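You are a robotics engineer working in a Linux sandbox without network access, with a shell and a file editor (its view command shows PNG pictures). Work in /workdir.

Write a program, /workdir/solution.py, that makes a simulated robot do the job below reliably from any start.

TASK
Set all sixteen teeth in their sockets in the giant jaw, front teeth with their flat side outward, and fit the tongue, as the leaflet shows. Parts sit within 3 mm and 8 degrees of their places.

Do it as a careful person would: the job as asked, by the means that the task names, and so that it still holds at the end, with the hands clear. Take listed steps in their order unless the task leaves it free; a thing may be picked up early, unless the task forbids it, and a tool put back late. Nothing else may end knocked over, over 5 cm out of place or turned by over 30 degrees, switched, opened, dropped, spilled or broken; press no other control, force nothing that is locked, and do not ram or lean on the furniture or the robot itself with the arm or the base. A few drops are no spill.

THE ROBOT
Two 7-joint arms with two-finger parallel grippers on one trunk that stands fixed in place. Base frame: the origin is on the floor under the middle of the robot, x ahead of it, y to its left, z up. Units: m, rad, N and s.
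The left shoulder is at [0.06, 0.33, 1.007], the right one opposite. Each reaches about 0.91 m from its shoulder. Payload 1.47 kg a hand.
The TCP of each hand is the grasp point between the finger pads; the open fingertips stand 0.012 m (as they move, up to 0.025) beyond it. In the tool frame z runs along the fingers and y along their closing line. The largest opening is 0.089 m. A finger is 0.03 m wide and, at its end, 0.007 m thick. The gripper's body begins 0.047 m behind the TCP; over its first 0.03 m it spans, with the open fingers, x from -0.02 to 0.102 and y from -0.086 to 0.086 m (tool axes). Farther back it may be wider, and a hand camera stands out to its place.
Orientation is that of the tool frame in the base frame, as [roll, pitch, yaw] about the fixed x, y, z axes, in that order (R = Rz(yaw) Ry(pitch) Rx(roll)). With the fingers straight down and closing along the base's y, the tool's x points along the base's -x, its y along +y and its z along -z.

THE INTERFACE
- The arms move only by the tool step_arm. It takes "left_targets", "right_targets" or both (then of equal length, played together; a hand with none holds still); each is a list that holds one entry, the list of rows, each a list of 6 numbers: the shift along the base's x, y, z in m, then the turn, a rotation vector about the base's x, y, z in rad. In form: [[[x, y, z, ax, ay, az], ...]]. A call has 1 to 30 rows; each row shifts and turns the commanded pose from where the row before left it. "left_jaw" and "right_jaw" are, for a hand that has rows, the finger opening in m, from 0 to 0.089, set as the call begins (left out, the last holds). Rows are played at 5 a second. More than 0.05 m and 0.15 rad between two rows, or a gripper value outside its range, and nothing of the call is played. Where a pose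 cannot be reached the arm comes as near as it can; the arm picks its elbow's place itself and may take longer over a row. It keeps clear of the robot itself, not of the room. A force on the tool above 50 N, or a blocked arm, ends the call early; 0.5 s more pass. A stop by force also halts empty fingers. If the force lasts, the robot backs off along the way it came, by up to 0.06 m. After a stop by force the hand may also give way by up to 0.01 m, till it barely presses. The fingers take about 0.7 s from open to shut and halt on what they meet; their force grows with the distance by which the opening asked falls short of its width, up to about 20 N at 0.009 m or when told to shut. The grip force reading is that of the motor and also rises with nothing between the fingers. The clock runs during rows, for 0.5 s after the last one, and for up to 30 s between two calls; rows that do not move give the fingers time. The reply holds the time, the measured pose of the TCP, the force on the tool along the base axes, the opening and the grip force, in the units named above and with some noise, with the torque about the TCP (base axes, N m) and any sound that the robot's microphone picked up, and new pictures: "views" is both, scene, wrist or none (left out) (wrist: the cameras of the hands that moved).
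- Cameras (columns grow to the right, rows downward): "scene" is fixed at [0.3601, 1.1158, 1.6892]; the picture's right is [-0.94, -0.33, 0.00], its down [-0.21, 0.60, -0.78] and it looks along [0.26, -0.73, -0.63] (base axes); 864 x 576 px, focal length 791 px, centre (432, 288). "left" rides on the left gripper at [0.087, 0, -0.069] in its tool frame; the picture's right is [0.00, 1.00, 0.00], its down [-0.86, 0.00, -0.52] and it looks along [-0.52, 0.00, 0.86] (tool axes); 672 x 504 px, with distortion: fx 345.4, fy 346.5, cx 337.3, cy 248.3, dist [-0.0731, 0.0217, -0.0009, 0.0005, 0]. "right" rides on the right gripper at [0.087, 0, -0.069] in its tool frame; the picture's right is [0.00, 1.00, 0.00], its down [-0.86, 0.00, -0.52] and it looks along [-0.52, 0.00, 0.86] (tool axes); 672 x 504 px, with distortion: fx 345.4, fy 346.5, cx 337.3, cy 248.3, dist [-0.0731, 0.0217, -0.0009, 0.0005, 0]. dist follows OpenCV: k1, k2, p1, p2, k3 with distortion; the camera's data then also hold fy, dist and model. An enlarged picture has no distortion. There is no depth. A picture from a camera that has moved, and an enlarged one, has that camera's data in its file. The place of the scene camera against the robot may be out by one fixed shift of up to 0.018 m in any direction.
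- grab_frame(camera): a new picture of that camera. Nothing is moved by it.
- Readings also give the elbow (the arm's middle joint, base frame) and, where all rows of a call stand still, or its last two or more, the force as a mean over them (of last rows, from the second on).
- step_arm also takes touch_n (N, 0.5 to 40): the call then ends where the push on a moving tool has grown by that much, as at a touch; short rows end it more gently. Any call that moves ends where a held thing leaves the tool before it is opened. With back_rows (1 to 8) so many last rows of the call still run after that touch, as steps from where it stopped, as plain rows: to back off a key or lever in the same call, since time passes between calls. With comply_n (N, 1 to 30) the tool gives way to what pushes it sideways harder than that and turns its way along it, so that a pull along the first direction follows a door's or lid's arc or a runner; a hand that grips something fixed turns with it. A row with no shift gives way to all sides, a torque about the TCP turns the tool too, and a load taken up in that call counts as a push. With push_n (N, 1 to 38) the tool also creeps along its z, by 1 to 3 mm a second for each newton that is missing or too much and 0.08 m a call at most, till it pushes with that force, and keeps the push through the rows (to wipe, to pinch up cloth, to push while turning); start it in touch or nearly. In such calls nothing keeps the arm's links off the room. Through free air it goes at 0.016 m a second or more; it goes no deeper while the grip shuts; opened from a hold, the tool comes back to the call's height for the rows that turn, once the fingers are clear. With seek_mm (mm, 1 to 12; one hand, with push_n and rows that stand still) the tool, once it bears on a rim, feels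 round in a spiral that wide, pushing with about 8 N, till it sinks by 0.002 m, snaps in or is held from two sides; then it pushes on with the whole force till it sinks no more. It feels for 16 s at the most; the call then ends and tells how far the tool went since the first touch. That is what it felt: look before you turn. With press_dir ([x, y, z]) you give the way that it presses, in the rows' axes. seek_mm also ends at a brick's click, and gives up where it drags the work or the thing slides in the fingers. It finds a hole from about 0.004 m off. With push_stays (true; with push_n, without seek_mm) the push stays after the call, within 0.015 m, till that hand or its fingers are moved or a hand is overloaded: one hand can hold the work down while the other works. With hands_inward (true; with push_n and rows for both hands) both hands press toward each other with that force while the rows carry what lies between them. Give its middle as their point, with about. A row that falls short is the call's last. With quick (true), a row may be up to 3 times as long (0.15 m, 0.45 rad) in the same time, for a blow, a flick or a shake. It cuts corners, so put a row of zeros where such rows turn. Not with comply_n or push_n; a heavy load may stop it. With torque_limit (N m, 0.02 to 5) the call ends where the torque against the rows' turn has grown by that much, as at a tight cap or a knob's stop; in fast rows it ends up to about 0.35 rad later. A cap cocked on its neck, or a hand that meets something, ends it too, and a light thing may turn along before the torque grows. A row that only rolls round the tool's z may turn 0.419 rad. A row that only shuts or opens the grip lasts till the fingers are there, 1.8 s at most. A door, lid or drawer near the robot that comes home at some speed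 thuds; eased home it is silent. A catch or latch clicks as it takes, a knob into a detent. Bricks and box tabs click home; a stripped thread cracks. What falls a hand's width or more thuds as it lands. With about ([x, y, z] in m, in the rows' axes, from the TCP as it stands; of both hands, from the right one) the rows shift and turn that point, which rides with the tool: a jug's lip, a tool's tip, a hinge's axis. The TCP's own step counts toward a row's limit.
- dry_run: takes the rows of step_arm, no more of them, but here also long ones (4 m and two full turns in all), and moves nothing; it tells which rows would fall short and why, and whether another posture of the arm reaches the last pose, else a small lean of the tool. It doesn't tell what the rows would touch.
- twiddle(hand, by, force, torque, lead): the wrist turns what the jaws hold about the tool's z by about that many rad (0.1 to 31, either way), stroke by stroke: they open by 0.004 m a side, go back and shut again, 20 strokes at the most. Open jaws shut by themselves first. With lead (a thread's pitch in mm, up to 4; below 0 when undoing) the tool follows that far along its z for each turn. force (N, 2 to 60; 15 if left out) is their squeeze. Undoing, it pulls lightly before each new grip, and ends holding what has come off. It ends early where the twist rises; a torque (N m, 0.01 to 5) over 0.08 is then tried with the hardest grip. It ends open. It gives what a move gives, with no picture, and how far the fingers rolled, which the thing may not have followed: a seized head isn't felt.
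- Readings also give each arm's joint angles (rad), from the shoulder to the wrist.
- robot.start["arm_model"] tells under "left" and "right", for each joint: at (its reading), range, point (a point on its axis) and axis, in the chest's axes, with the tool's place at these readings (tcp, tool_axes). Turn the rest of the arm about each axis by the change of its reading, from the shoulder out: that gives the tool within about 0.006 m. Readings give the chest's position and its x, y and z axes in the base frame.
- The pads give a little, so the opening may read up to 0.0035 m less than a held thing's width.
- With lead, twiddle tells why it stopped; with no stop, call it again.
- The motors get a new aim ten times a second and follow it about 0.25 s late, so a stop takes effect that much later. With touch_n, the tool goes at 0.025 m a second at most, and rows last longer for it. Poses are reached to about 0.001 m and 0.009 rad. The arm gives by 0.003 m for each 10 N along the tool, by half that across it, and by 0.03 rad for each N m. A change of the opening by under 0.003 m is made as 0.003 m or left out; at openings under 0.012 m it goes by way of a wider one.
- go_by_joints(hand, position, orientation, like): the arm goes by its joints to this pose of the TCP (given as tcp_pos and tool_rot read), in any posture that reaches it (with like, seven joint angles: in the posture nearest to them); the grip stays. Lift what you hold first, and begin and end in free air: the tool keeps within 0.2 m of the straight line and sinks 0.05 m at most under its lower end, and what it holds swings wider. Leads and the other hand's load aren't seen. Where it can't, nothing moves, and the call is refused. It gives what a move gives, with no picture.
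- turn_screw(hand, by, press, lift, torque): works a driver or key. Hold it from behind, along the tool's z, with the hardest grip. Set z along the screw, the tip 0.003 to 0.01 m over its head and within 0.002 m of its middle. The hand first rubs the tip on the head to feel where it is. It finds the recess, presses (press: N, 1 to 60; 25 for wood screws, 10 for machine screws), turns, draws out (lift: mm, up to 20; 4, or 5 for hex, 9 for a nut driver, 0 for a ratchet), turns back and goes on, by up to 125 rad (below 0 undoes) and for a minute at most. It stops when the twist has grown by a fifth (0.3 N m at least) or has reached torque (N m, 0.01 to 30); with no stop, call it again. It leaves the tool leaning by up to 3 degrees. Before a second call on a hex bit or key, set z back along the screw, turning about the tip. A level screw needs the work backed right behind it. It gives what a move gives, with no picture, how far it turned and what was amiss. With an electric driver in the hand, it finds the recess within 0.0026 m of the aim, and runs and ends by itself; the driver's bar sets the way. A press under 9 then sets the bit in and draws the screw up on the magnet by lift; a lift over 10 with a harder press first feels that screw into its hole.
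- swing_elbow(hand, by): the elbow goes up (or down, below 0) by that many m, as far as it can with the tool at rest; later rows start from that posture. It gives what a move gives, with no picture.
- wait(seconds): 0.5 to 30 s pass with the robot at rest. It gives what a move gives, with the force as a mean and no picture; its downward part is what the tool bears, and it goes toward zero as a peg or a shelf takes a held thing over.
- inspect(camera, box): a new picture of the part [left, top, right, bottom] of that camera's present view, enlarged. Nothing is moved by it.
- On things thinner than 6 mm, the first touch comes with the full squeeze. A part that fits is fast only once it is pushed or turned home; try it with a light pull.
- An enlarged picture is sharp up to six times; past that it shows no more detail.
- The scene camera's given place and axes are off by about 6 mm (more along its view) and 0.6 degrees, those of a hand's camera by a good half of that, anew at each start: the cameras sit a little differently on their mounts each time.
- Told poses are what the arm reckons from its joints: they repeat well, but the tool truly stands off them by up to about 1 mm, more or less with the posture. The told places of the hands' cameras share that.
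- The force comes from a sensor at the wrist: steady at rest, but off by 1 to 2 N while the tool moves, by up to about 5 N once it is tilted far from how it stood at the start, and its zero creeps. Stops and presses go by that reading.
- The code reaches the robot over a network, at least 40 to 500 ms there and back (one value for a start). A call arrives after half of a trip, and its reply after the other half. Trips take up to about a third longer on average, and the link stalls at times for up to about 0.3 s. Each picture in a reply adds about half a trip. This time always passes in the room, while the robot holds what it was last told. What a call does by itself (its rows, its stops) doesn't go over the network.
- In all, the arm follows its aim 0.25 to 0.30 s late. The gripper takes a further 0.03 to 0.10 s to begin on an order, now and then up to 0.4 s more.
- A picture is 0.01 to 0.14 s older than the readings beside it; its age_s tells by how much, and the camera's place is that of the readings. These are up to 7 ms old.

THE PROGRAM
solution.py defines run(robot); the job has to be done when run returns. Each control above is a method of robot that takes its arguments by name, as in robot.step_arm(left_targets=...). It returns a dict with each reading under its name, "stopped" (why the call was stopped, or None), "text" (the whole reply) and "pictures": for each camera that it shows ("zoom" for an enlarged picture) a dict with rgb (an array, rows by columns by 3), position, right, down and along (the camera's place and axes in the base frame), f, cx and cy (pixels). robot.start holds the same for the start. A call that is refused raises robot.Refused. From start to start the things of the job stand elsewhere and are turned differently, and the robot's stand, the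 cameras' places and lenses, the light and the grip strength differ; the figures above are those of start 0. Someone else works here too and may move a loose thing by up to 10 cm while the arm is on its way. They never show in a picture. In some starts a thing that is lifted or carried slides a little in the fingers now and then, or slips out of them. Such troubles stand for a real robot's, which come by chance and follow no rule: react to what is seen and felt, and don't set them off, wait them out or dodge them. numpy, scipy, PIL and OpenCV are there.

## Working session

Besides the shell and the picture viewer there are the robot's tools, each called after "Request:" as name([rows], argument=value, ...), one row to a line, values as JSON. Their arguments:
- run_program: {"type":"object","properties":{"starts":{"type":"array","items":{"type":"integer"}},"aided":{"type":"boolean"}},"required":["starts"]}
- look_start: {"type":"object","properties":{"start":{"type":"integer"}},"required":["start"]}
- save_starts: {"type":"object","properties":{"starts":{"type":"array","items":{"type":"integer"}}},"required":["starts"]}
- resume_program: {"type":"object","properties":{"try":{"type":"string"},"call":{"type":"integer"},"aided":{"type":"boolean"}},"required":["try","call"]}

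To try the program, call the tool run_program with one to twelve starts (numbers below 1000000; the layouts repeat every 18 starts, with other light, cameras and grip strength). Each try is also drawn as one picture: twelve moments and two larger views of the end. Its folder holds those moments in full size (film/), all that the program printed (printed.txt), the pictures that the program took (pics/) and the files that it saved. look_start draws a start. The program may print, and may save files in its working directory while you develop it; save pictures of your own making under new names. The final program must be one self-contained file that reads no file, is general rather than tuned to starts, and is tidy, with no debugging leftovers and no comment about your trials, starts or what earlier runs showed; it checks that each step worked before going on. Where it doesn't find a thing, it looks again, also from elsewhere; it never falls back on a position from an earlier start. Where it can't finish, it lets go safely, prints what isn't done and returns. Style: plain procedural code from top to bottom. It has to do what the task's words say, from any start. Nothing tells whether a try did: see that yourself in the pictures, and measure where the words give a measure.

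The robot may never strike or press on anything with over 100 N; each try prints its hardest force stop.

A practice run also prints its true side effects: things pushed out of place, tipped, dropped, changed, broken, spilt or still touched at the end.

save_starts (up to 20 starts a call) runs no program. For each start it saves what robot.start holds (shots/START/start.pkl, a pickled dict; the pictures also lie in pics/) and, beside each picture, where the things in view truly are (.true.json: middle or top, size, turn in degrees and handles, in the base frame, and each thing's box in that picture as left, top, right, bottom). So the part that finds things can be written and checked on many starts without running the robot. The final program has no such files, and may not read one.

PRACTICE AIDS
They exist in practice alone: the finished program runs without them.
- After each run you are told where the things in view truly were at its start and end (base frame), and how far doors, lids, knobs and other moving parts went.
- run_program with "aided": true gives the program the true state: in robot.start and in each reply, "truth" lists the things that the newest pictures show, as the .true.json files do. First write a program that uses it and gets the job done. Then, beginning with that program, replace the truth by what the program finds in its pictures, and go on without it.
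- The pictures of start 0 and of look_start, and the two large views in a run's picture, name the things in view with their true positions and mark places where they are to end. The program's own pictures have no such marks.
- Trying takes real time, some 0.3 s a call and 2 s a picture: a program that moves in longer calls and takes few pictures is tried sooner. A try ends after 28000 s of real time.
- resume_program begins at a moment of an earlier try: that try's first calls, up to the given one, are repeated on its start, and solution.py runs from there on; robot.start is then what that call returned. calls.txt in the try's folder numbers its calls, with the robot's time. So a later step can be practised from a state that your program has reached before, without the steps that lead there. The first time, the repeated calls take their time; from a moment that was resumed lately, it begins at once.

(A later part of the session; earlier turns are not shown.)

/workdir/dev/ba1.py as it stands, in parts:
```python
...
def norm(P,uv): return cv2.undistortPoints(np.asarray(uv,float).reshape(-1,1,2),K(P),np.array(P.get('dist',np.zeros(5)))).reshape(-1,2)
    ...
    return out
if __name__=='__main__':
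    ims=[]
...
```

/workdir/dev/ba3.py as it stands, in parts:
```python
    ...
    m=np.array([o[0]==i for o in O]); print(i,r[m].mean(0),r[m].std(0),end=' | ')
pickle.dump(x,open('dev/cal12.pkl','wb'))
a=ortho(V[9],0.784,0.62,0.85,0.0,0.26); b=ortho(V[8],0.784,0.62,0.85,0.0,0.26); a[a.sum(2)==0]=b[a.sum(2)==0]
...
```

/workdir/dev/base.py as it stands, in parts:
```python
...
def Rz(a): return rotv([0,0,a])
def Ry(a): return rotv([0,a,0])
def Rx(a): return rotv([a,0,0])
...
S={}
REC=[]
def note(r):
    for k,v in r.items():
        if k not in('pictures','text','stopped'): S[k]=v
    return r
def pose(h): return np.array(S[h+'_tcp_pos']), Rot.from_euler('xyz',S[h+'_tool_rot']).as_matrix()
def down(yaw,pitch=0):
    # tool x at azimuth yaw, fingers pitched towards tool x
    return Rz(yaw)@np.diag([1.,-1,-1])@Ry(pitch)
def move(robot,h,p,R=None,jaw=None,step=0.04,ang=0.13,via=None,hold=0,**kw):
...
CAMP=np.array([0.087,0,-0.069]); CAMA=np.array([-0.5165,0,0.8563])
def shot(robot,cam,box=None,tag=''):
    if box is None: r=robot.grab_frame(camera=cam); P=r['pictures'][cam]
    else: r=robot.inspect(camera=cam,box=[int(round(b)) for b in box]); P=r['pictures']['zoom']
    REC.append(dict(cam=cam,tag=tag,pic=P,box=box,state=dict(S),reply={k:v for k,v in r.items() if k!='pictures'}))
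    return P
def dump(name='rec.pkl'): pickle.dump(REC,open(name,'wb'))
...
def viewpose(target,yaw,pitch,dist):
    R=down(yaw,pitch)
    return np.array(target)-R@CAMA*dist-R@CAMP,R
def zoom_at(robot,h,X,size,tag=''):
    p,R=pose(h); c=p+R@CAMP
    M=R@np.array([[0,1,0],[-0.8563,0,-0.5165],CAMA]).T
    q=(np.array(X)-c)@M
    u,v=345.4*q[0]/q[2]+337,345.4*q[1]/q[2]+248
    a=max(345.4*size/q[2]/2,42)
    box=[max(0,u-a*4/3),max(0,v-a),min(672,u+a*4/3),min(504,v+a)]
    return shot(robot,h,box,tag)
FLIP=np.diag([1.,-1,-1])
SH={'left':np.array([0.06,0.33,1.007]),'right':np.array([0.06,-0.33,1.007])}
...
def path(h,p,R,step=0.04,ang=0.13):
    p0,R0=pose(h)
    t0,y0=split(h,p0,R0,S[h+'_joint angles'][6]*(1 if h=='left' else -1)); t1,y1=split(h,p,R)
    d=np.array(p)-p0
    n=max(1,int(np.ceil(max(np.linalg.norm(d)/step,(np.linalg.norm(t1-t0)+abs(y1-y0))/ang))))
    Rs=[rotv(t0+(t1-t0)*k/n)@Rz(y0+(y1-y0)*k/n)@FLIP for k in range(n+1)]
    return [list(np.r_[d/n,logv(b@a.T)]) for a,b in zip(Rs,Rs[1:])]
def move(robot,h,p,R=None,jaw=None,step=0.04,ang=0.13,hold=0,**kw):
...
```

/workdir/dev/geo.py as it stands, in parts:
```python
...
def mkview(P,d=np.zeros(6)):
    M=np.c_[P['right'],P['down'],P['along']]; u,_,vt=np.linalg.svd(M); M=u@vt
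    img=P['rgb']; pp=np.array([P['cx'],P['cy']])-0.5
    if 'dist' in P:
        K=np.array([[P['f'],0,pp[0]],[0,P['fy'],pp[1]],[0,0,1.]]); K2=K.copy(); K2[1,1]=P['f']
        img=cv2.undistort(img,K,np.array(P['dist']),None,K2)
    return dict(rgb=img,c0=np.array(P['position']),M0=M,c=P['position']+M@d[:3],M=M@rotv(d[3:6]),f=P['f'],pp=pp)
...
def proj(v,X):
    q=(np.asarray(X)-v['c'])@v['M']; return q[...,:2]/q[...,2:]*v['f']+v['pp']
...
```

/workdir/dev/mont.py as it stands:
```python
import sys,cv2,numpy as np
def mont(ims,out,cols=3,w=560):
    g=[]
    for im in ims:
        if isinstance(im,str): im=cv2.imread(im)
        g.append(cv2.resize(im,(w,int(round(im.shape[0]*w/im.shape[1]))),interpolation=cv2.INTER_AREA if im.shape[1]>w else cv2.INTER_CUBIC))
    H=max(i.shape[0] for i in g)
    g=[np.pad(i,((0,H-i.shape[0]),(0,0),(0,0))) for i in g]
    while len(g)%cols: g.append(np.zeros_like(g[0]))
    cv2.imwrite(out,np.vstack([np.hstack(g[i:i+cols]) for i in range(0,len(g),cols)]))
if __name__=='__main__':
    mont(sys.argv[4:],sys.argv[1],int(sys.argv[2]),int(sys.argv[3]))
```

```bash
cd /workdir; cat > dev/shape1.py <<'E'
from geo import *
R=pickle.load(open('runs/004_start12/rec.pkl','rb'))
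cal=pickle.load(open('dev/cal12.pkl','rb'))[:6]
def white(rgb):
    a=rgb.astype(np.float32); lo=a.min(2); return cv2.GaussianBlur(lo-0.7*(a.max(2)-lo),(0,0),0.8)
PH=np.arange(32)*2*np.pi/32
def ring(z,a,f,b,n,t,ph=PH):
    c,s=np.cos(ph),np.sin(ph); u=np.sign(c)*abs(c)**(2/n); w=np.sign(s)*abs(s)**(2/n)
    return np.c_[a*u*(1+t*w),(f-b)/2+(f+b)/2*w,np.full(len(ph),z)]
def edges(v,uv,L,key='w',thr=6):
    hull=cv2.convexHull(uv.astype(np.float32),clockwise=False)[:,0].astype(float)
    seg=np.roll(hull,-1,0)-hull; ln=np.linalg.norm(seg,axis=1); cs=np.r_[0,np.cumsum(ln)]
    s=np.linspace(0,cs[-1],90,endpoint=False); k=np.searchsorted(cs,s,'right')-1
    p=hull[k]+seg[k]*((s-cs[k])/ln[k])[:,None]; n=np.c_[seg[k,1],-seg[k,0]]/ln[k,None]
    if ((p-p.mean(0))*n).sum()<0: n=-n
    t=np.arange(-L,L+.1,0.5); g=(p[:,None]+n[:,None]*t[None,:,None]).astype(np.float32)
    pr=cv2.remap(v[key],g[...,0],g[...,1],cv2.INTER_LINEAR,borderMode=cv2.BORDER_REPLICATE)
    d=pr[:,:-4]-pr[:,4:]; tt=t[2:-2]
    j=(d*np.exp(-.5*(tt/L)**2)).argmax(1); ok=(d[np.arange(len(p)),j]>thr*4)
    return (p+n*tt[j,None])[ok],n[ok]
INIT=dict(
 inc=([0.704,0.3575],[25.5,27,29.5,33,37,42,47,51,54],[5.5,7,8,8.3,8.7,8.9,8.9,8.9,8.5],[7,7.8,8.4,8.5,8.3,7.5,6,4.5,3],[7,7.8,8.4,8,6.5,4,1.5,0,-1.5]),
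 can=([0.704,0.4675],[25.5,27,30,34,39,44,49,53,56.5,59],[7,8.5,10,11,11,11,9.5,7,4,1],[9,10,11,11,10.5,9.5,8,6,4,2],[9,10,11,11,9.5,7.5,5,3,1,0]),
 pre=([0.644,0.3575],[25.5,27,30,34,38,42,45,47,50],[7.5,9,10,11,11,10.5,9,7,1.5],[10,11.5,12.5,13,13,12.5,11.5,10,7],[10,11.5,12.5,13,13,12.5,11.5,10,7]),
 mol=([0.644,0.4675],[25.5,27,30,34,38,42,44.5,46,48],[14,15.5,16.5,17,17,16.5,15,13,9],[11,13,14.5,15,15,14,13,11,7],[11,13,14.5,15,15,14,13,11,7]))
R0=Rz(90*D)
def unpack(x,K):
    z,a,f,b,n,t=x[:6*K].reshape(6,K); return z,a,f,b,n,t
def body(x,K): return np.vstack([ring(*r) for r in zip(*unpack(x,K))])
if __name__=='__main__':
  OUT={}; ims=[]
  for name,(xy,z,a,f,b) in INIT.items():
    V=[mkview(r['pic'],cal) for r in R if r['tag']==name]
    for v in V: v['w']=white(v['rgb'])
    K=len(z); x0=np.r_[z,a,f,b,np.full(K,2.8),np.zeros(K),0,0,0,np.zeros(2*len(V))].astype(float); x=x0.copy()
    base0=np.r_[xy,0.745]+[-0.0002,0.0011,-0.0013]
    def pts(x):
        X=body(x,K)*1e-3@(R0@Rz(x[6*K+2]*D)).T+base0+np.r_[x[6*K:6*K+2],0]*1e-3
        return [proj(v,X)+x[6*K+3+2*i:6*K+5+2*i]*v['f']/230 for i,v in enumerate(V)]
    for L in (22,14,8,5,4):
        E=[edges(v,uv,L) for v,uv in zip(V,pts(x))]
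        def res(x):
            out=[((uv@n.T).max(0)-(e*n).sum(1))*230/v['f'] for v,uv,(e,n) in zip(V,pts(x),E)]
            z,a,f,b,n,t=unpack(x,K)
            sym=(f-b)*5 if name in('pre','mol') else [(f[0]-b[0])*0.5]
            return np.r_[np.concatenate(out),(z-x0[:K])[1:-1]*1,(z-x0[:K])[[0,-1]]*0.05,(x-x0)[K:4*K]*0.05,np.diff(n)*1,np.diff(t)*10,t*(0.3 if name in('inc','can') else 30),sym,x[6*K+3:]*0.7]
        s=least_squares(res,x,loss='cauchy',f_scale=0.08*L**.5,max_nfev=15); x=s.x
    print(name,'med',np.median(abs(s.fun)),x[6*K:6*K+3],'shifts',x[6*K+3:].std()); print(np.array(unpack(x,K)))
    OUT[name]=(x,K)
    for i in (1,3,6,9,10,12):
        im=V[i]['rgb'][:,:,::-1].copy(); cv2.polylines(im,[(cv2.convexHull(pts(x)[i].astype(np.float32))*16).astype(np.int32)],True,(0,0,255),1,cv2.LINE_AA,4); ims.append(im[50:454,134:538])
  mont(ims,'v/a.png',6,280); pickle.dump(OUT,open('dev/crowns.pkl','wb'))
E
time python3 dev/shape1.py
```

```text
inc med 0.03758055258184662 [ 0.38 -0.02 -0.01] shifts 0.3143351403079593
[[25.86 27.   29.65 33.34 38.94 42.02 47.   50.61 53.81]
 [ 5.5   5.87  6.72  7.56  8.22  8.92  9.05  8.85  7.93]
 [ 7.17  7.41  8.26  8.66  8.24  7.24  5.73  5.09  4.49]
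 [ 7.15  7.41  8.25  8.44  7.72  3.34  1.15  0.57 -2.4 ]
 [ 2.85  2.88  2.93  3.02  2.96  3.04  3.09  3.15  2.77]
 [ 0.19  0.2   0.24  0.23  0.25  0.07  0.06  0.05  0.05]]
can med 0.029890140114237674 [ 0.34 -0.15  0.  ] shifts 0.31987149220283734
[[26.16 27.   30.   33.99 39.84 44.   48.04 53.79 58.79 56.89]
 [ 7.13  7.51  8.38  9.7  10.71 10.8  10.3   6.77  1.86  0.63]
 [ 9.53  9.85 10.67 11.29 11.28 10.43  9.29  7.58  5.94  2.05]
 [ 9.58  8.98 10.75 11.17 10.66  9.06  6.65  2.31 -2.83 -1.04]
 [ 2.31  2.61  2.51  2.54  2.49  2.49  2.49  2.43  2.42  2.42]
 [ 0.16  0.2   0.2   0.21  0.21  0.19  0.16  0.1   0.1   0.1 ]]
pre med 0.03689973951064125 [ 0.43  0.04 -0.02] shifts 0.29987944587356796
[[25.82 27.44 31.78 34.01 39.53 43.57 44.92 47.1  49.61]
 [ 7.14  9.16 10.64 10.85 11.14 10.59  8.88  4.86  0.03]
 [10.58 11.06 12.67 12.79 12.75 12.02 11.67 10.37  8.94]
 [10.58 11.06 12.69 12.79 12.74 12.02 11.66 10.36  8.94]
 [ 2.23  2.5   2.49  2.5   2.49  2.47  2.52  3.67  3.68]
 [ 0.   -0.   -0.   -0.   -0.   -0.    0.    0.    0.  ]]
mol med 0.05489367756230507 [ 0.57 -0.31  0.05] shifts 0.3719246092585757
[[25.93 27.31 31.46 34.08 38.95 42.38 44.64 47.36 46.17]
 [13.73 14.66 16.2  16.66 16.94 16.28 14.58 10.74  8.49]
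 [11.01 12.67 14.74 14.83 14.73 13.77 12.38  9.77  7.86]
 [11.01 12.68 14.75 14.82 14.73 13.77 12.37  9.77  7.86]
 [ 2.98  3.14  3.17  3.21  3.16  3.37  4.3   9.5   9.41]
 [-0.    0.   -0.   -0.   -0.    0.    0.   -0.   -0.  ]]/workdir/dev/shape1.py:8: RuntimeWarning: divide by zero encountered in power
  c,s=np.cos(ph),np.sin(ph); u=np.sign(c)*abs(c)**(2/n); w=np.sign(s)*abs(s)**(2/n)
/workdir/dev/shape1.py:8: RuntimeWarning: invalid value encountered in multiply
  c,s=np.cos(ph),np.sin(ph); u=np.sign(c)*abs(c)**(2/n); w=np.sign(s)*abs(s)**(2/n)

real	0m22.849s
user	0m41.616s
sys	0m0.299s
```

View /workdir/v/a.png

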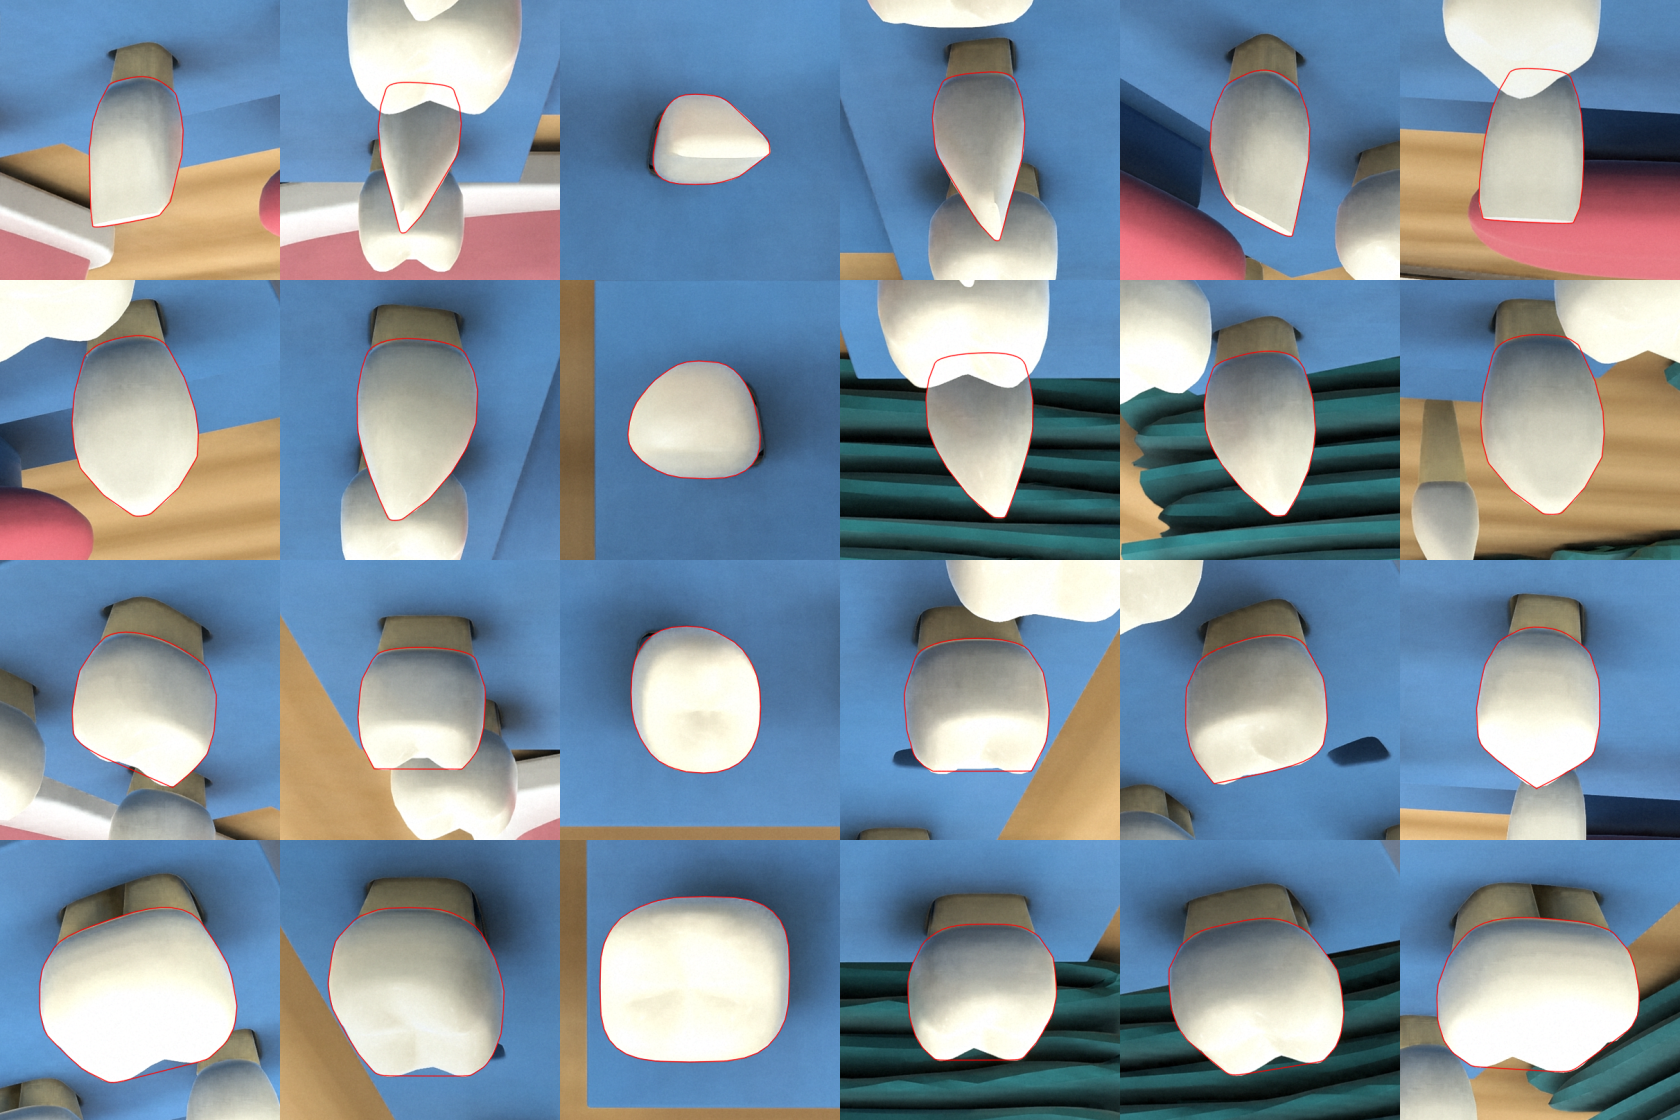

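```bash
cd /workdir; cat > solution.py <<'E'
import sys; sys.path.insert(0,'/workdir/dev')
from base import *
U=np.array([-81.07,-72.94,-58.25,-38.39,-16.79,11.39,46.25,81.07])*1e-3; Vv=np.array([9.17,25.71,40.56,52.37,61.92,70.6,77.17,80.19])*1e-3
A=np.array([14.25,36.5,52.25,62.25,69.25,76,82,88])*D; IN=np.array([.55,.55,.65,0,0,0,0,0])*1e-3
def socket(k,s):
    n=np.array([-np.cos(A[k]),s*np.sin(A[k]),0]); return np.array([0.7398+U[k],0.1311+s*Vv[k],0.7827-0.026])-n*IN[k], Rz(np.arctan2(n[1],n[0])-np.pi/2)
def tip(w): return 0.012+np.sqrt(0.055**2-(w/2-0.009)**2)-0.04204
def tool(p,R,turn,pitch,zg,dx,depth,w):
    Rt=R@down(turn,pitch); return p+R@[0,0,zg]-Rt@[dx,0,tip(w)-depth],Rt
def run(robot):
    note(robot.start); h='left'
    G=np.array([0.56,0.13,0.90])
    move(robot,'right',[0.55,-0.15,1.0],down(-90*D))
    move(robot,'right',*viewpose(G+[0,0,-0.03],-90*D,-59*D,0.24))
    move(robot,h,[0.55,0.35,1.0],down(0))
    for name,xy,k,s,turn,pitch,zg,dx,depth,w in [
        ('inc',[0.704,0.3575],0,1,0,0,0.033,0,0.005,0.017),
        ('can',[0.704,0.4675],2,1,0,0,0.036,0,0.006,0.0224),
        ('pre',[0.644,0.3575],3,1,0,0,0.037,-0.005,0.007,0.0256),
        ('mol',[0.644,0.4675],7,1,0,28*D,0.037,-0.006,0.005,0.0296)]:
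        print('==',name)
        p0=np.r_[xy,0.745]+[0,0.0011,-0.0013]
        p,R=tool(p0,Rz(90*D),turn,pitch,zg,dx,depth,w)
        move(robot,h,p+[0,0,0.08],R,jaw=w+0.012)
        move(robot,h,p,R,step=0.02,hold=1)
        zoom_at(robot,h,p0+[0,0,0.03],0.07,name+' open')
        move(robot,h,p,R,jaw=0,hold=4)
        zoom_at(robot,h,p0+[0,0,0.03],0.07,name+' shut')
        move(robot,h,p+[0,0,0.08],R,step=0.02)
        pt,Rt=pose(h); zoom_at(robot,h,pt+Rt@R.T@(p0+[0,0,0.03]-p),0.07,name+' up')
        for yaw in (90,45,0):
            pp,RR=tool(G-[0,0,0.058],Rz(yaw*D),turn,pitch,zg,dx,depth,w)
            move(robot,h,pp,RR,hold=2); zoom_at(robot,'right',G-[0,0,0.035],0.07,name+' side')
        ps,Rs=socket(k,s)
        p,R=tool(ps,Rs,turn,pitch,zg,dx,depth,w)
        move(robot,h,p+[0,0,0.08],R)
        move(robot,h,p+[0,0,0.032],R,hold=2)
        zoom_at(robot,h,ps+[0,0,0.04],0.11,name+' over')
        r=move(robot,h,p+[0,0,-0.004],R,step=0.004,touch_n=3)
        print('seat dz',(pose(h)[0]-p)*1e3)
        r=move(robot,h,pose(h)[0],R,jaw=w+0.008,hold=4)
        move(robot,h,p+[0,0,0.08],R,step=0.02)
        zoom_at(robot,h,ps+[0,0,0.04],0.11,name+' done')
        zoom_at(robot,'right',ps+[0,0,0.04],0.11,name+' done')
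    dump()
E
```

```text
(no output)
```

Request:
run_program(starts=[12])

```text
start 12: the program ran to its end; ended at 140 s after 88 calls; force stops 0; side effects: none; picture: runs/008_start12/film.png
truly, at the start (base frame, m): giant jaw middle [0.74, 0.13, 0.762], turned -90.0 degrees; incisor tooth middle [0.815, 0.484, 0.767], turned -175.0 degrees; incisor tooth middle [0.704, 0.358, 0.772], turned -90.0 degrees; incisor tooth middle [0.66, -0.173, 0.772], turned -90.0 degrees; incisor tooth middle [0.622, -0.044, 0.767], turned -4.0 degrees; canine tooth middle [0.704, 0.468, 0.774], turned -90.0 degrees; canine tooth middle [0.66, -0.228, 0.774], turned -90.0 degrees; premolar tooth middle [0.644, 0.357, 0.77], turned -90.0 degrees; premolar tooth middle [0.704, 0.303, 0.77], turned -90.0 degrees; premolar tooth middle [0.685, -0.01, 0.765], turned -87.0 degrees; premolar tooth middle [0.769, -0.07, 0.748], turned -55.0 degrees; molar tooth middle [0.644, 0.468, 0.769], turned -90.0 degrees; molar tooth middle [0.644, 0.303, 0.769], turned -90.0 degrees; molar tooth middle [0.704, 0.413, 0.769], turned -90.0 degrees; molar tooth middle [0.66, -0.118, 0.769], turned -90.0 degrees; molar tooth middle [0.72, -0.173, 0.769], turned -90.0 degrees
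truly, at the end (base frame, m): giant jaw middle [0.74, 0.13, 0.762], turned -90.0 degrees; incisor tooth middle [0.815, 0.484, 0.767], turned -175.0 degrees; incisor tooth middle [0.659, 0.139, 0.786], turned -104.0 degrees; incisor tooth middle [0.66, -0.173, 0.772], turned -90.0 degrees; canine tooth middle [0.682, 0.17, 0.789], turned -142.0 degrees; canine tooth middle [0.66, -0.228, 0.774], turned -90.0 degrees; premolar tooth middle [0.701, 0.182, 0.784], turned -153.0 degrees; premolar tooth middle [0.704, 0.302, 0.77], turned -90.0 degrees; molar tooth middle [0.82, 0.211, 0.783], turned -178.0 degrees; molar tooth middle [0.644, 0.302, 0.769], turned -90.0 degrees; molar tooth middle [0.704, 0.412, 0.769], turned -90.0 degrees; molar tooth middle [0.66, -0.118, 0.769], turned -90.0 degrees; molar tooth middle [0.72, -0.173, 0.769], turned -90.0 degrees; molar tooth middle [0.72, -0.227, 0.769], turned -90.0 degrees; model tongue middle [0.78, 0.385, 0.765], turned 0.0 degrees; leaflet middle [1.018, 0.127, 0.873], turned -104.0 degrees
  1.   0.4] w 0.0252 27.9 F [-0.2, 0.2, 0.0]
l t 99.1 err [-0.  -0.2 -0.1] [ 0.  -0.5 -0. ] q [ 0.3  0.7 -0.1  1.2  0.1  1.2  0.7] w 0.0252 28.0 F [0.0, -0.3, -0.4]
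l t 100.7 err [-0.4 -0.2  0.6] [ 0.3  0.2 -0.2] q [ 0.3  0.8 -0.1  1.2  0.1  1.1  0.7] w 0.0252 28.0 F [0.3, -0.2, -0.2]
STOP stopped in row 10 (left hand): the force on the tool changed by as much as was asked; the commanded pose now lies on the row's line, as far along as the tool got
l t 104.1 err [1.2 0.3 5.4] [-0.1  0.1  0.3] q [ 0.3  0.8 -0.1  1.3  0.1  1.   0.7] w 0.0252 27.7 F [0.7, -0.1, 0.7]
seat dz [1.16506181 0.3019274  1.37142976]
l t 106.0 err [-1.1 -0.4  0.2] [-0.1  0.  -0.1] q [ 0.3  0.8 -0.1  1.3  0.1  1.   0.7] w 0.0337 0.2 F [-0.1, 0.0, 0.5]
l t 107.6 err [-0.5  0.2 -0.9] [-0.1  0.  -0.1] q [ 0.3  0.8 -0.1  1.2  0.1  1.2  0.7] w 0.0337 0.0 F [0.1, 0.0, -0.5]
== mol
l t 111.9 err [ 0.8 -1.1  1.7] [-0.2  0.   0. ] q [ 0.4  0.6 -0.6  1.7 -0.2  0.9  1.6] w 0.0414 0.2 F [0.2, -0.3, 0.3]
l t 113.9 err [0.1 0.1 0.2] [0.3 0.3 0.1] q [ 0.4  0.7 -0.6  1.7 -0.2  0.8  1.7] w 0.0414 0.0 F [-0.1, 0.0, 0.2]
l t 116.1 err [0.2 0.3 0.2] [ 0.1 -0.4  0.1] q [ 0.4  0.7 -0.6  1.7 -0.2  0.7  1.7] w 0.0289 28.1 F [0.6, 0.2, 2.5]
l t 118.1 err [-0.9 -0.6 -1.1] [-0.2  0.   0.1] q [ 0.4  0.6 -0.6  1.7 -0.2  0.9  1.6] w 0.0289 28.1 F [-0.1, -0.3, -0.4]
l t 121.5 err [0.6 0.  0.6] [ 0.   0.2 -0. ] q [ 0.9  0.5 -0.4  1.6 -0.2  1.3  2.1] w 0.0289 28.4 F [-0.1, -0.1, -0.3]
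l t 124.9 err [-0.3 -0.1  0.1] [ 0.  -0.1 -0.1] q [ 0.9  0.2 -0.4  2.  -0.5  0.8  1.7] w 0.0289 27.7 F [0.1, 0.0, -0.5]
l t 128.4 err [-0.3 -0.1  0. ] [ 0.3 -0.2  0. ] q [ 0.7  0.1 -0.4  2.3 -0.5  0.3  0.9] w 0.0289 27.4 F [-0.3, 0.3, -0.4]
l t 131.0 err [ 0.9 -1.1 -1.1] [-0.4  0.3 -0.2] q [ 0.3  0.8 -0.1  1.3 -0.   0.6  0.2] w 0.0289 28.1 F [0.1, -0.2, 0.1]
l t 132.7 err [-0.3  0.9  0.4] [ 0.3 -0.1  0.3] q [ 0.3  0.9 -0.1  1.3 -0.   0.5  0.3] w 0.0289 28.6 F [-0.2, 0.0, -0.3]
STOP stopped in row 10 (left hand): the force on the tool changed by as much as was asked; the commanded pose now lies on the row's line, as far along as the tool got
l t 136.0 err [ 1.  -0.9  5.2] [ 0.1  0.1 -0.2] q [ 0.3  0.9 -0.1  1.3 -0.   0.5  0.3] w 0.0289 27.8 F [0.6, 0.1, 0.6]
seat dz [ 0.95659907 -0.85288014  1.230313  ]
l t 137.9 err [-1.3  0.7  0.1] [ 0.1  0.1 -0.2] q [ 0.3  0.9 -0.1  1.3 -0.   0.4  0.3] w 0.0377 0.0 F [-0.2, 0.3, 0.0]
l t 139.5 err [-0.3  0.   0.8] [-0.4 -0.   0.3] q [ 0.3  0.8 -0.1  1.3 -0.   0.6  0.2] w 0.0377 0.0 F [-0.2, -0.3, 0.2]
```

```bash
cd /workdir; grep -E "==|seat" runs/008_start12/printed.txt; sed -n 5,9p runs/008_start12/printed.txt;  python3 - <<'E'
import sys; sys.path.insert(0,'dev')
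import pickle
from mont import mont
R=pickle.load(open('runs/008_start12/rec.pkl','rb'))
ims=[]
for n in ('inc','can','pre','mol'):
    L=[r['pic']['rgb'][:,84:588,::-1] for r in R if r['tag'].startswith(n)]
    ims+=[L[i] for i in (1,3,4,5,6,7)]
mont(ims,'v/a.png',6,290)
E
```

```text
== inc
seat dz [ 0.436923   -0.13461569  1.14227277]
== can
seat dz [1.15205877 0.05394822 1.78401761]
== pre
seat dz [1.16506181 0.3019274  1.37142976]
== mol
seat dz [ 0.95659907 -0.85288014  1.230313  ]
l t 20.7 err [0.2 0.3 0.2] [-0.1  0.   0.4] q [ 0.1  0.7 -0.2  1.3  0.2  1.1  1.4] w 0.0289 0.0 F [-0.2, -0.2, 0.5]
l t 22.8 err [-0.8  0.2 -0.7] [-0.  -0.2 -0.3] q [ 0.1  0.8 -0.2  1.4  0.2  1.   1.4] w 0.0289 0.0 F [0.1, -0.2, -0.1]
l t 25.1 err [0.8 0.3 0.5] [-0.1  0.2  0.2] q [ 0.1  0.8 -0.2  1.4  0.2  1.   1.4] w 0.0166 27.4 F [0.1, 0.0, -0.2]
l t 27.1 err [-0.1 -0.2  0.7] [-0.1  0.2  0.2] q [ 0.1  0.7 -0.2  1.3  0.2  1.1  1.4] w 0.0166 28.0 F [-0.1, 0.0, -0.3]
l t 30.1 err [-0.2  0.  -0.4] [ 0.1 -0.3 -0.3] q [ 0.5  0.3 -0.2  1.9  0.1  1.   1.9] w 0.0166 27.8 F [0.0, 0.1, -0.1]
```

View /workdir/v/a.png

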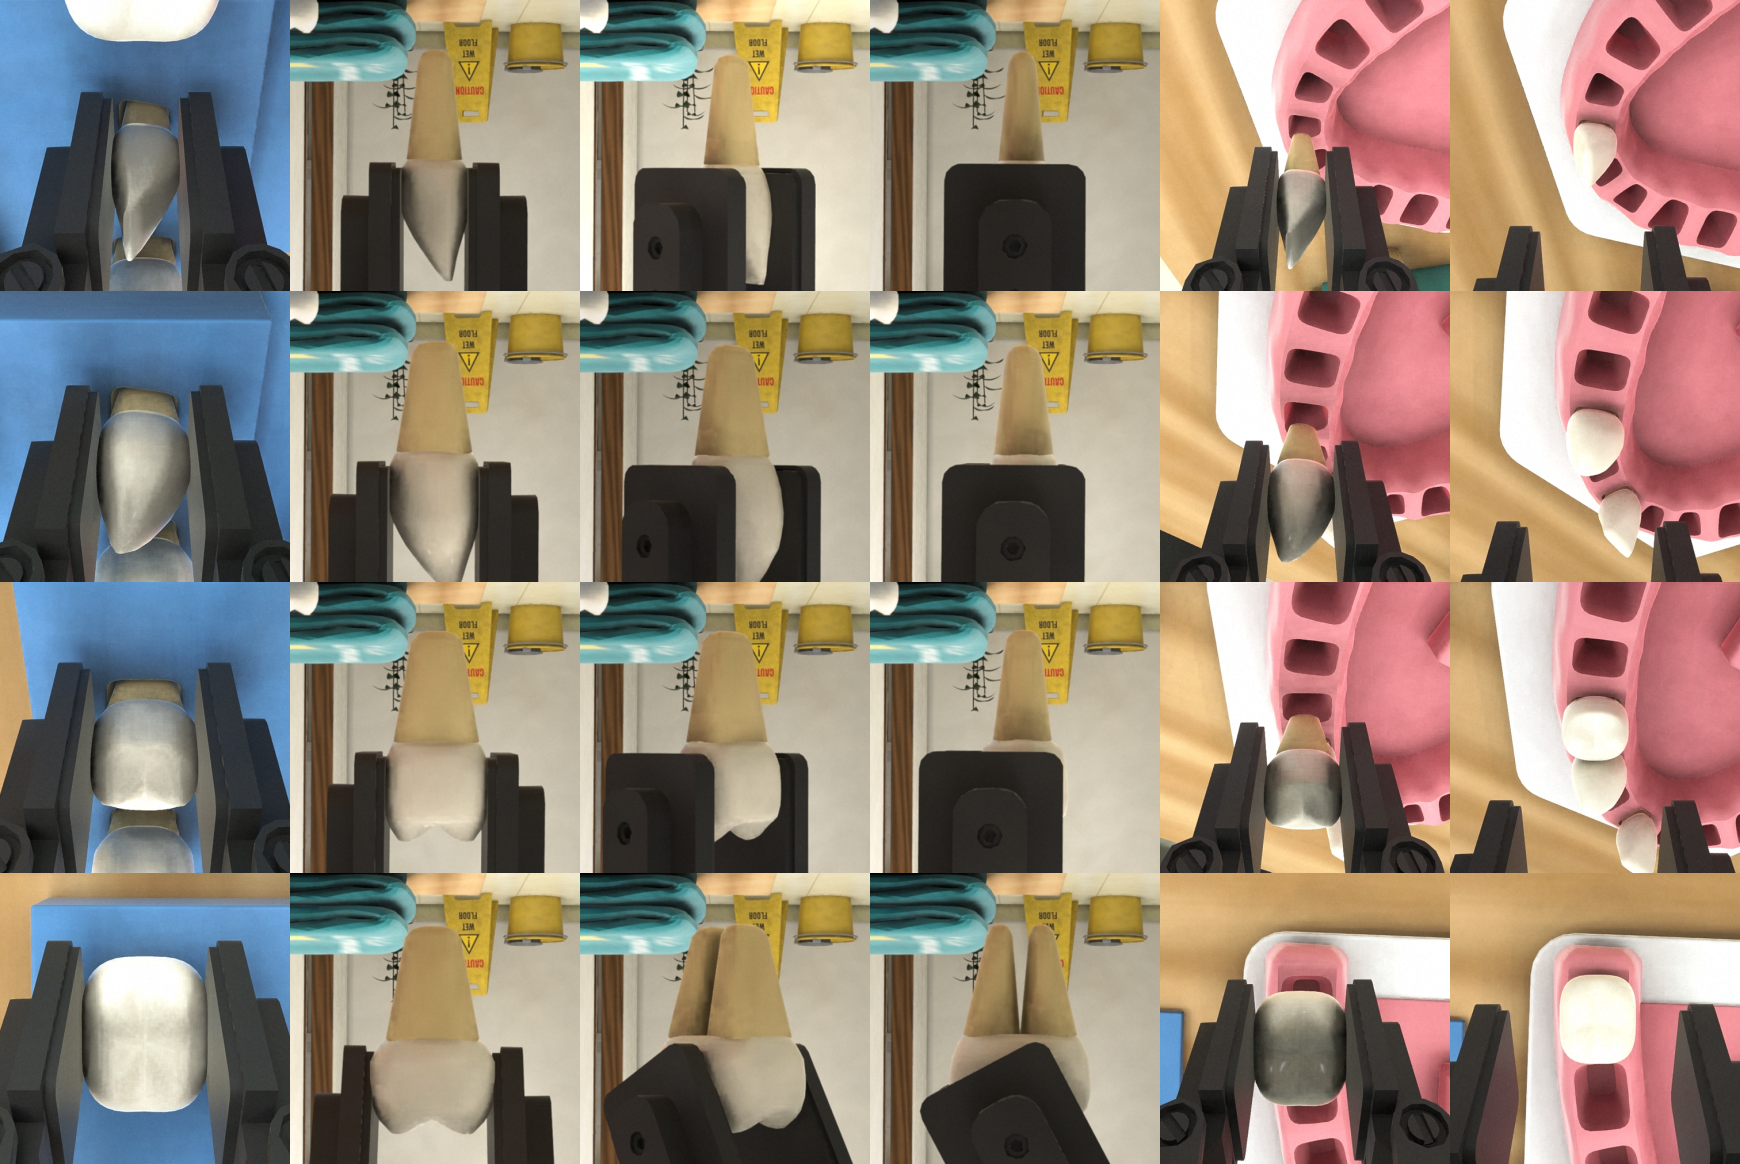

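```bash
cd /workdir; cat >> dev/base.py <<'E'
def tip(w): return 0.012+np.sqrt(0.055**2-(w/2-0.009)**2)-0.04204
def tool(p,R,turn,pitch,zg,dx,depth,w):
    Rt=R@down(turn,pitch); return p+R@[0,0,zg]-Rt@[dx,0,tip(w)-depth],Rt
def move2(robot,T,hold=2):
    rows={h:path(h,*T[h]) for h in T}; n=max(map(len,rows.values()))+hold
    rows={h:r+[[0.]*6]*(n-len(r)) for h,r in rows.items()}
    for k in range(0,n,30):
        r=note(robot.step_arm(**{h+'_targets':[rows[h][k:k+30]] for h in T}))
        if r['stopped']: print('STOP',r['stopped'])
    for h in T:
        e=np.linalg.norm(pose(h)[0]-T[h][0])
        if e>0.004: print('short',h,np.round(T[h][0],3),round(e,3))
def campose(h,c,pitch=31*D,turn=0):
    R=down(np.arctan2(c[1]-SH[h][1],c[0]-SH[h][0])+turn,pitch); return np.array(c)-R@CAMP,R
E
cat > solution.py <<'E'
import sys; sys.path.insert(0,'/workdir/dev')
from base import *
import io, contextlib
def run(robot):
    note(robot.start); h='left'
    G=np.array([0.56,0.13,0.90]); TH={}
    with contextlib.redirect_stdout(io.StringIO()):
        move(robot,'right',[0.55,-0.15,1.0],down(-90*D))
        move(robot,'right',*viewpose(G+[0,0,-0.03],-90*D,-59*D,0.24))
        move(robot,h,[0.55,0.35,1.0],down(0))
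        move(robot,h,*viewpose([0.97,0.03,0.83],-14*D,55*D,0.3),hold=2); shot(robot,h,[120,60,552,384],'leaflet')
        p0=np.array([0.78,0.385,0.745])+[0,0.0011,-0.0013]
        for yaw,pitch in [(0,31),(0,55),(50,20),(-50,20)]:
            move(robot,h,*viewpose(p0+[0,0,0.03],yaw*D,pitch*D,0.22),hold=2); zoom_at(robot,h,p0+[0,0,0.03],0.11,'tongue')
        p,R=tool(p0,Rz(90*D),0,0,0.032,0,0.01,0.05)
        move(robot,h,p+[0,0,0.08],R,jaw=0.064)
        move(robot,h,p,R,step=0.02,hold=1)
        move(robot,h,p,R,jaw=0,hold=4); w=S['left_gripper_width']
        zoom_at(robot,h,p0+[0,0,0.03],0.11,'shut')
        move(robot,h,p+[0,0,0.08],R,step=0.02)
        for yaw in (90,45,0):
            pp,RR=tool(G-[0,0,0.05],Rz(yaw*D),0,0,0.032,0,0.01,0.05)
            move(robot,h,pp,RR,hold=2); zoom_at(robot,'right',G-[0,0,0.025],0.09,'side')
        move(robot,h,pp+[0,0,0.06],RR,hold=2); zoom_at(robot,'right',G+[0,0,0.035],0.09,'under')
        move(robot,h,pp+[0,0,0.05],Rx(-50*D)@RR,hold=2); zoom_at(robot,'right',G+[0,0,0.03],0.11,'under')
        ps=np.array([0.7655,0.1311,0.76])
        p,R=tool(ps,Rz(0),0,0,0.032,0,0.01,0.05)
        move(robot,h,p+[0,0,0.09],R)
        move(robot,h,p+[0,0,0.03],R,hold=2); zoom_at(robot,h,ps+[0,0,0.04],0.15,'over')
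        move(robot,h,p+[0,0,-0.02],R,step=0.004,touch_n=3); dz=pose(h)[0]-p
        move(robot,h,pose(h)[0],R,jaw=0.062,hold=4)
        move(robot,h,p+[0,0,0.1],R,step=0.02)
        zoom_at(robot,h,ps+[0,0,0.02],0.15,'done')
        for b in ([0,0,288,288],[0,288,288,576],[400,0,688,160],[200,480,400,576],[280,340,460,540],[300,200,490,350]): shot(robot,'scene',b,'scene')
    for r in REC:
        for t in r['reply'].get('truth',[]):
            if 'tooth' not in t['name']: TH[t['name']]=t
    print(w,dz)
    for t in TH.values(): print({k:v for k,v in t.items() if k!='box'})
    dump()
E
```

```text
(no output)
```

Request:
run_program(starts=[12], aided=true)

```text
start 12: the program ran to its end; ended at 76 s after 42 calls; force stops 0; side effects: none; picture: runs/009_start12/film.png
truly, at the start (base frame, m): giant jaw middle [0.74, 0.13, 0.762], turned -90.0 degrees; incisor tooth middle [0.815, 0.484, 0.767], turned -175.0 degrees; incisor tooth middle [0.704, 0.358, 0.772], turned -90.0 degrees; incisor tooth middle [0.66, -0.173, 0.772], turned -90.0 degrees; incisor tooth middle [0.622, -0.044, 0.767], turned -4.0 degrees; canine tooth middle [0.704, 0.468, 0.774], turned -90.0 degrees; canine tooth middle [0.66, -0.228, 0.774], turned -90.0 degrees; premolar tooth middle [0.644, 0.357, 0.77], turned -90.0 degrees; premolar tooth middle [0.704, 0.303, 0.77], turned -90.0 degrees; premolar tooth middle [0.685, -0.01, 0.765], turned -87.0 degrees; premolar tooth middle [0.769, -0.07, 0.748], turned -55.0 degrees; molar tooth middle [0.644, 0.468, 0.769], turned -90.0 degrees; molar tooth middle [0.644, 0.303, 0.769], turned -90.0 degrees; molar tooth middle [0.704, 0.413, 0.769], turned -90.0 degrees; molar tooth middle [0.66, -0.118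, 0.769], turned -90.0 degrees; molar tooth middle [0.72, -0.173, 0.769], turned -90.0 degrees
truly, at the end (base frame, m): giant jaw middle [0.74, 0.13, 0.762], turned -90.0 degrees; incisor tooth middle [0.815, 0.484, 0.767], turned -175.0 degrees; incisor tooth middle [0.704, 0.357, 0.772], turned -90.0 degrees; incisor tooth middle [0.66, -0.173, 0.772], turned -90.0 degrees; canine tooth middle [0.704, 0.467, 0.774], turned -90.0 degrees; canine tooth middle [0.66, -0.228, 0.774], turned -90.0 degrees; premolar tooth middle [0.644, 0.357, 0.77], turned -90.0 degrees; premolar tooth middle [0.704, 0.302, 0.77], turned -90.0 degrees; premolar tooth middle [0.685, -0.01, 0.765], turned -87.0 degrees; molar tooth middle [0.644, 0.467, 0.769], turned -90.0 degrees; molar tooth middle [0.644, 0.302, 0.769], turned -90.0 degrees; molar tooth middle [0.704, 0.412, 0.769], turned -90.0 degrees; molar tooth middle [0.72, -0.173, 0.769], turned -90.0 degrees; molar tooth middle [0.72, -0.227, 0.769], turned -90.0 degrees; model tongue middle [0.766, 0.13, 0.778], turned -90.0 degrees; teal tooth holder middle [0.69, -0.145, 0.752], turned -90.0 degrees
0.0474 [-0.008       0.0019      0.01941871]
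{'name': 'giant jaw', 'centre': [0.74, 0.13, 0.762], 'size': [0.224, 0.222, 0.044], 'yaw': -90.0, 'tilt': 0, 'foot_top_z': [0.74, 0.784]}
```

```bash
cd /workdir; python3 - <<'E'
import sys; sys.path.insert(0,'dev')
from geo import *
R=pickle.load(open('runs/009_start12/rec.pkl','rb'))
print([(r['tag'],len(r['reply'].get('truth',[]))) for r in R])
mont([R[i]['pic']['rgb'][:,:,::-1] for i in (0,1,5,6,7,8,9,10,11,12)],'v/a.png',4,450)
E
```

```text
[('leaflet', 16), ('tongue', 16), ('tongue', 16), ('tongue', 16), ('tongue', 16), ('shut', 16), ('side', 16), ('side', 16), ('side', 16), ('under', 16), ('under', 16), ('over', 16), ('done', 16), ('scene', 16), ('scene', 16), ('scene', 16), ('scene', 16), ('scene', 16), ('scene', 16)]
```

View /workdir/v/a.png

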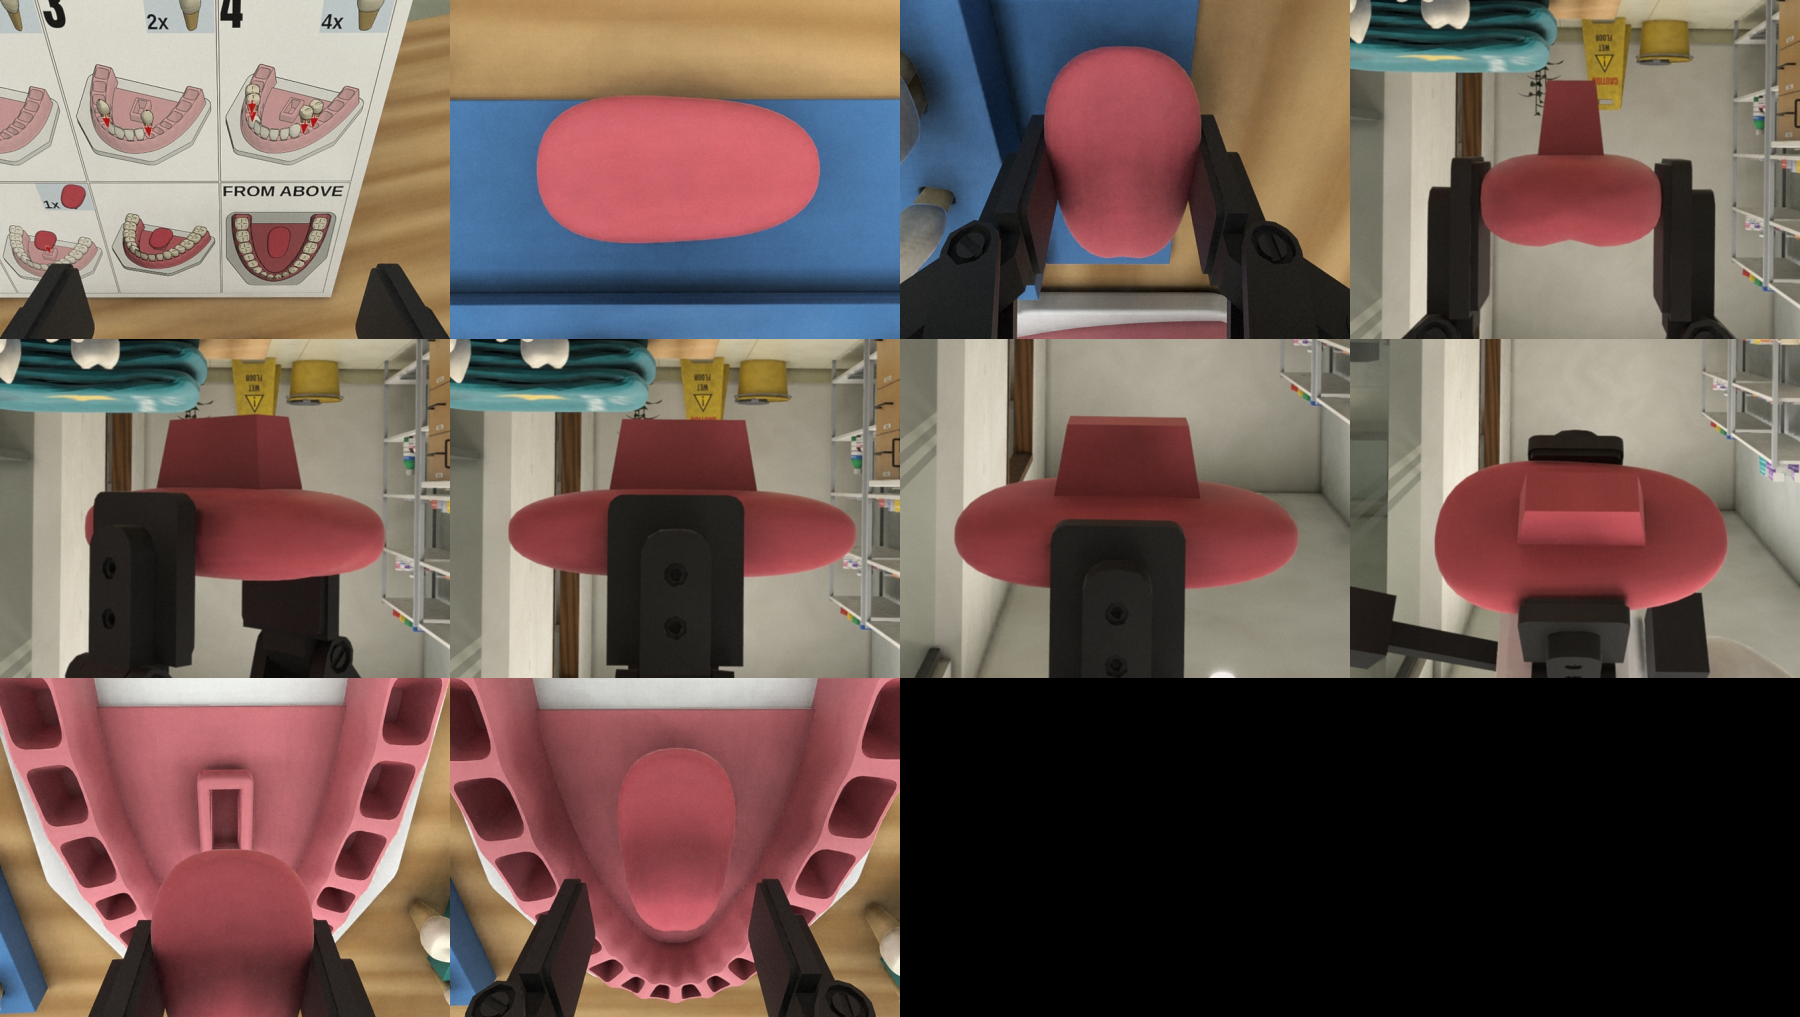

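```bash
cd /workdir; cat >> dev/base.py <<'E'
def stretch(h,p,R):
    z=R[...,2]; s=SH[h]-(p-0.247*z); sz=(s*z).sum(-1)
    return np.hypot(sz,np.sqrt(np.maximum((s*s).sum(-1)-sz**2,0))-0.076)
def aim(h,X,dist,turn,tilt):
    az=np.arctan2(X[1]-SH[h][1],X[0]-SH[h][0])
    for t in np.arange(tilt,70*D,3*D):
        R=Rz(az)@Ry(-t)@Rz(turn)@FLIP; p=np.array(X)-R@CAMA*dist-R@CAMP
        if stretch(h,p,R)<0.63: return p,R
E
cat > solution.py <<'E'
import sys; sys.path.insert(0,'/workdir/dev')
from base import *
import io, contextlib
def run(robot):
    note(robot.start)
    REC.append(dict(cam='scene',tag='start',pic=robot.start['pictures']['scene'],box=None,state=dict(S),reply={}))
    J=np.array([t for t in robot.start['truth'] if t['name']=='giant jaw'][0]['centre']); J[2]=0.784
    note(robot.step_arm(left_targets=[[[0,0,0.01,0,0,0]]],right_targets=[[[0,0,0.01,0,0,0]]],left_jaw=0.015,right_jaw=0.015))
    ys=[-0.5,-0.35,-0.2,-0.05,0.1]
    for x,pitch,Y in ((0.60,43*D,ys),(0.82,31*D,ys[::-1])):
        for y in Y:
            T={}
            for h,yy in (('right',y),('left',y+0.55)):
                T[h]=campose(h,[min(x,0.06+np.sqrt(0.83**2-(yy-SH[h][1])**2)),yy,1.07],pitch)
            move2(robot,T)
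            for h in T: shot(robot,h,None,'sweep')
    home={h:campose(h,[0.5,SH[h][1]*1.3,1.12]) for h in SH}
    for h,s in (('left',1),('right',-1)):
        o='right' if h=='left' else 'left'
        for i,(dist,turn,tilt) in enumerate([(0.24,s*80,0),(0.2,0,31),(0.24,-s*80,0),(0.3,0,60)]):
            P=aim(h,J,dist,turn*D,tilt*D)
            if P is None: print('none',h,i); continue
            move2(robot,{h:P,o:home[o]}); zoom_at(robot,h,J,0.22,'jaw')
    move2(robot,home)
    shot(robot,'scene',None,'end')
    dump()
E
```

```text
(no output)
```

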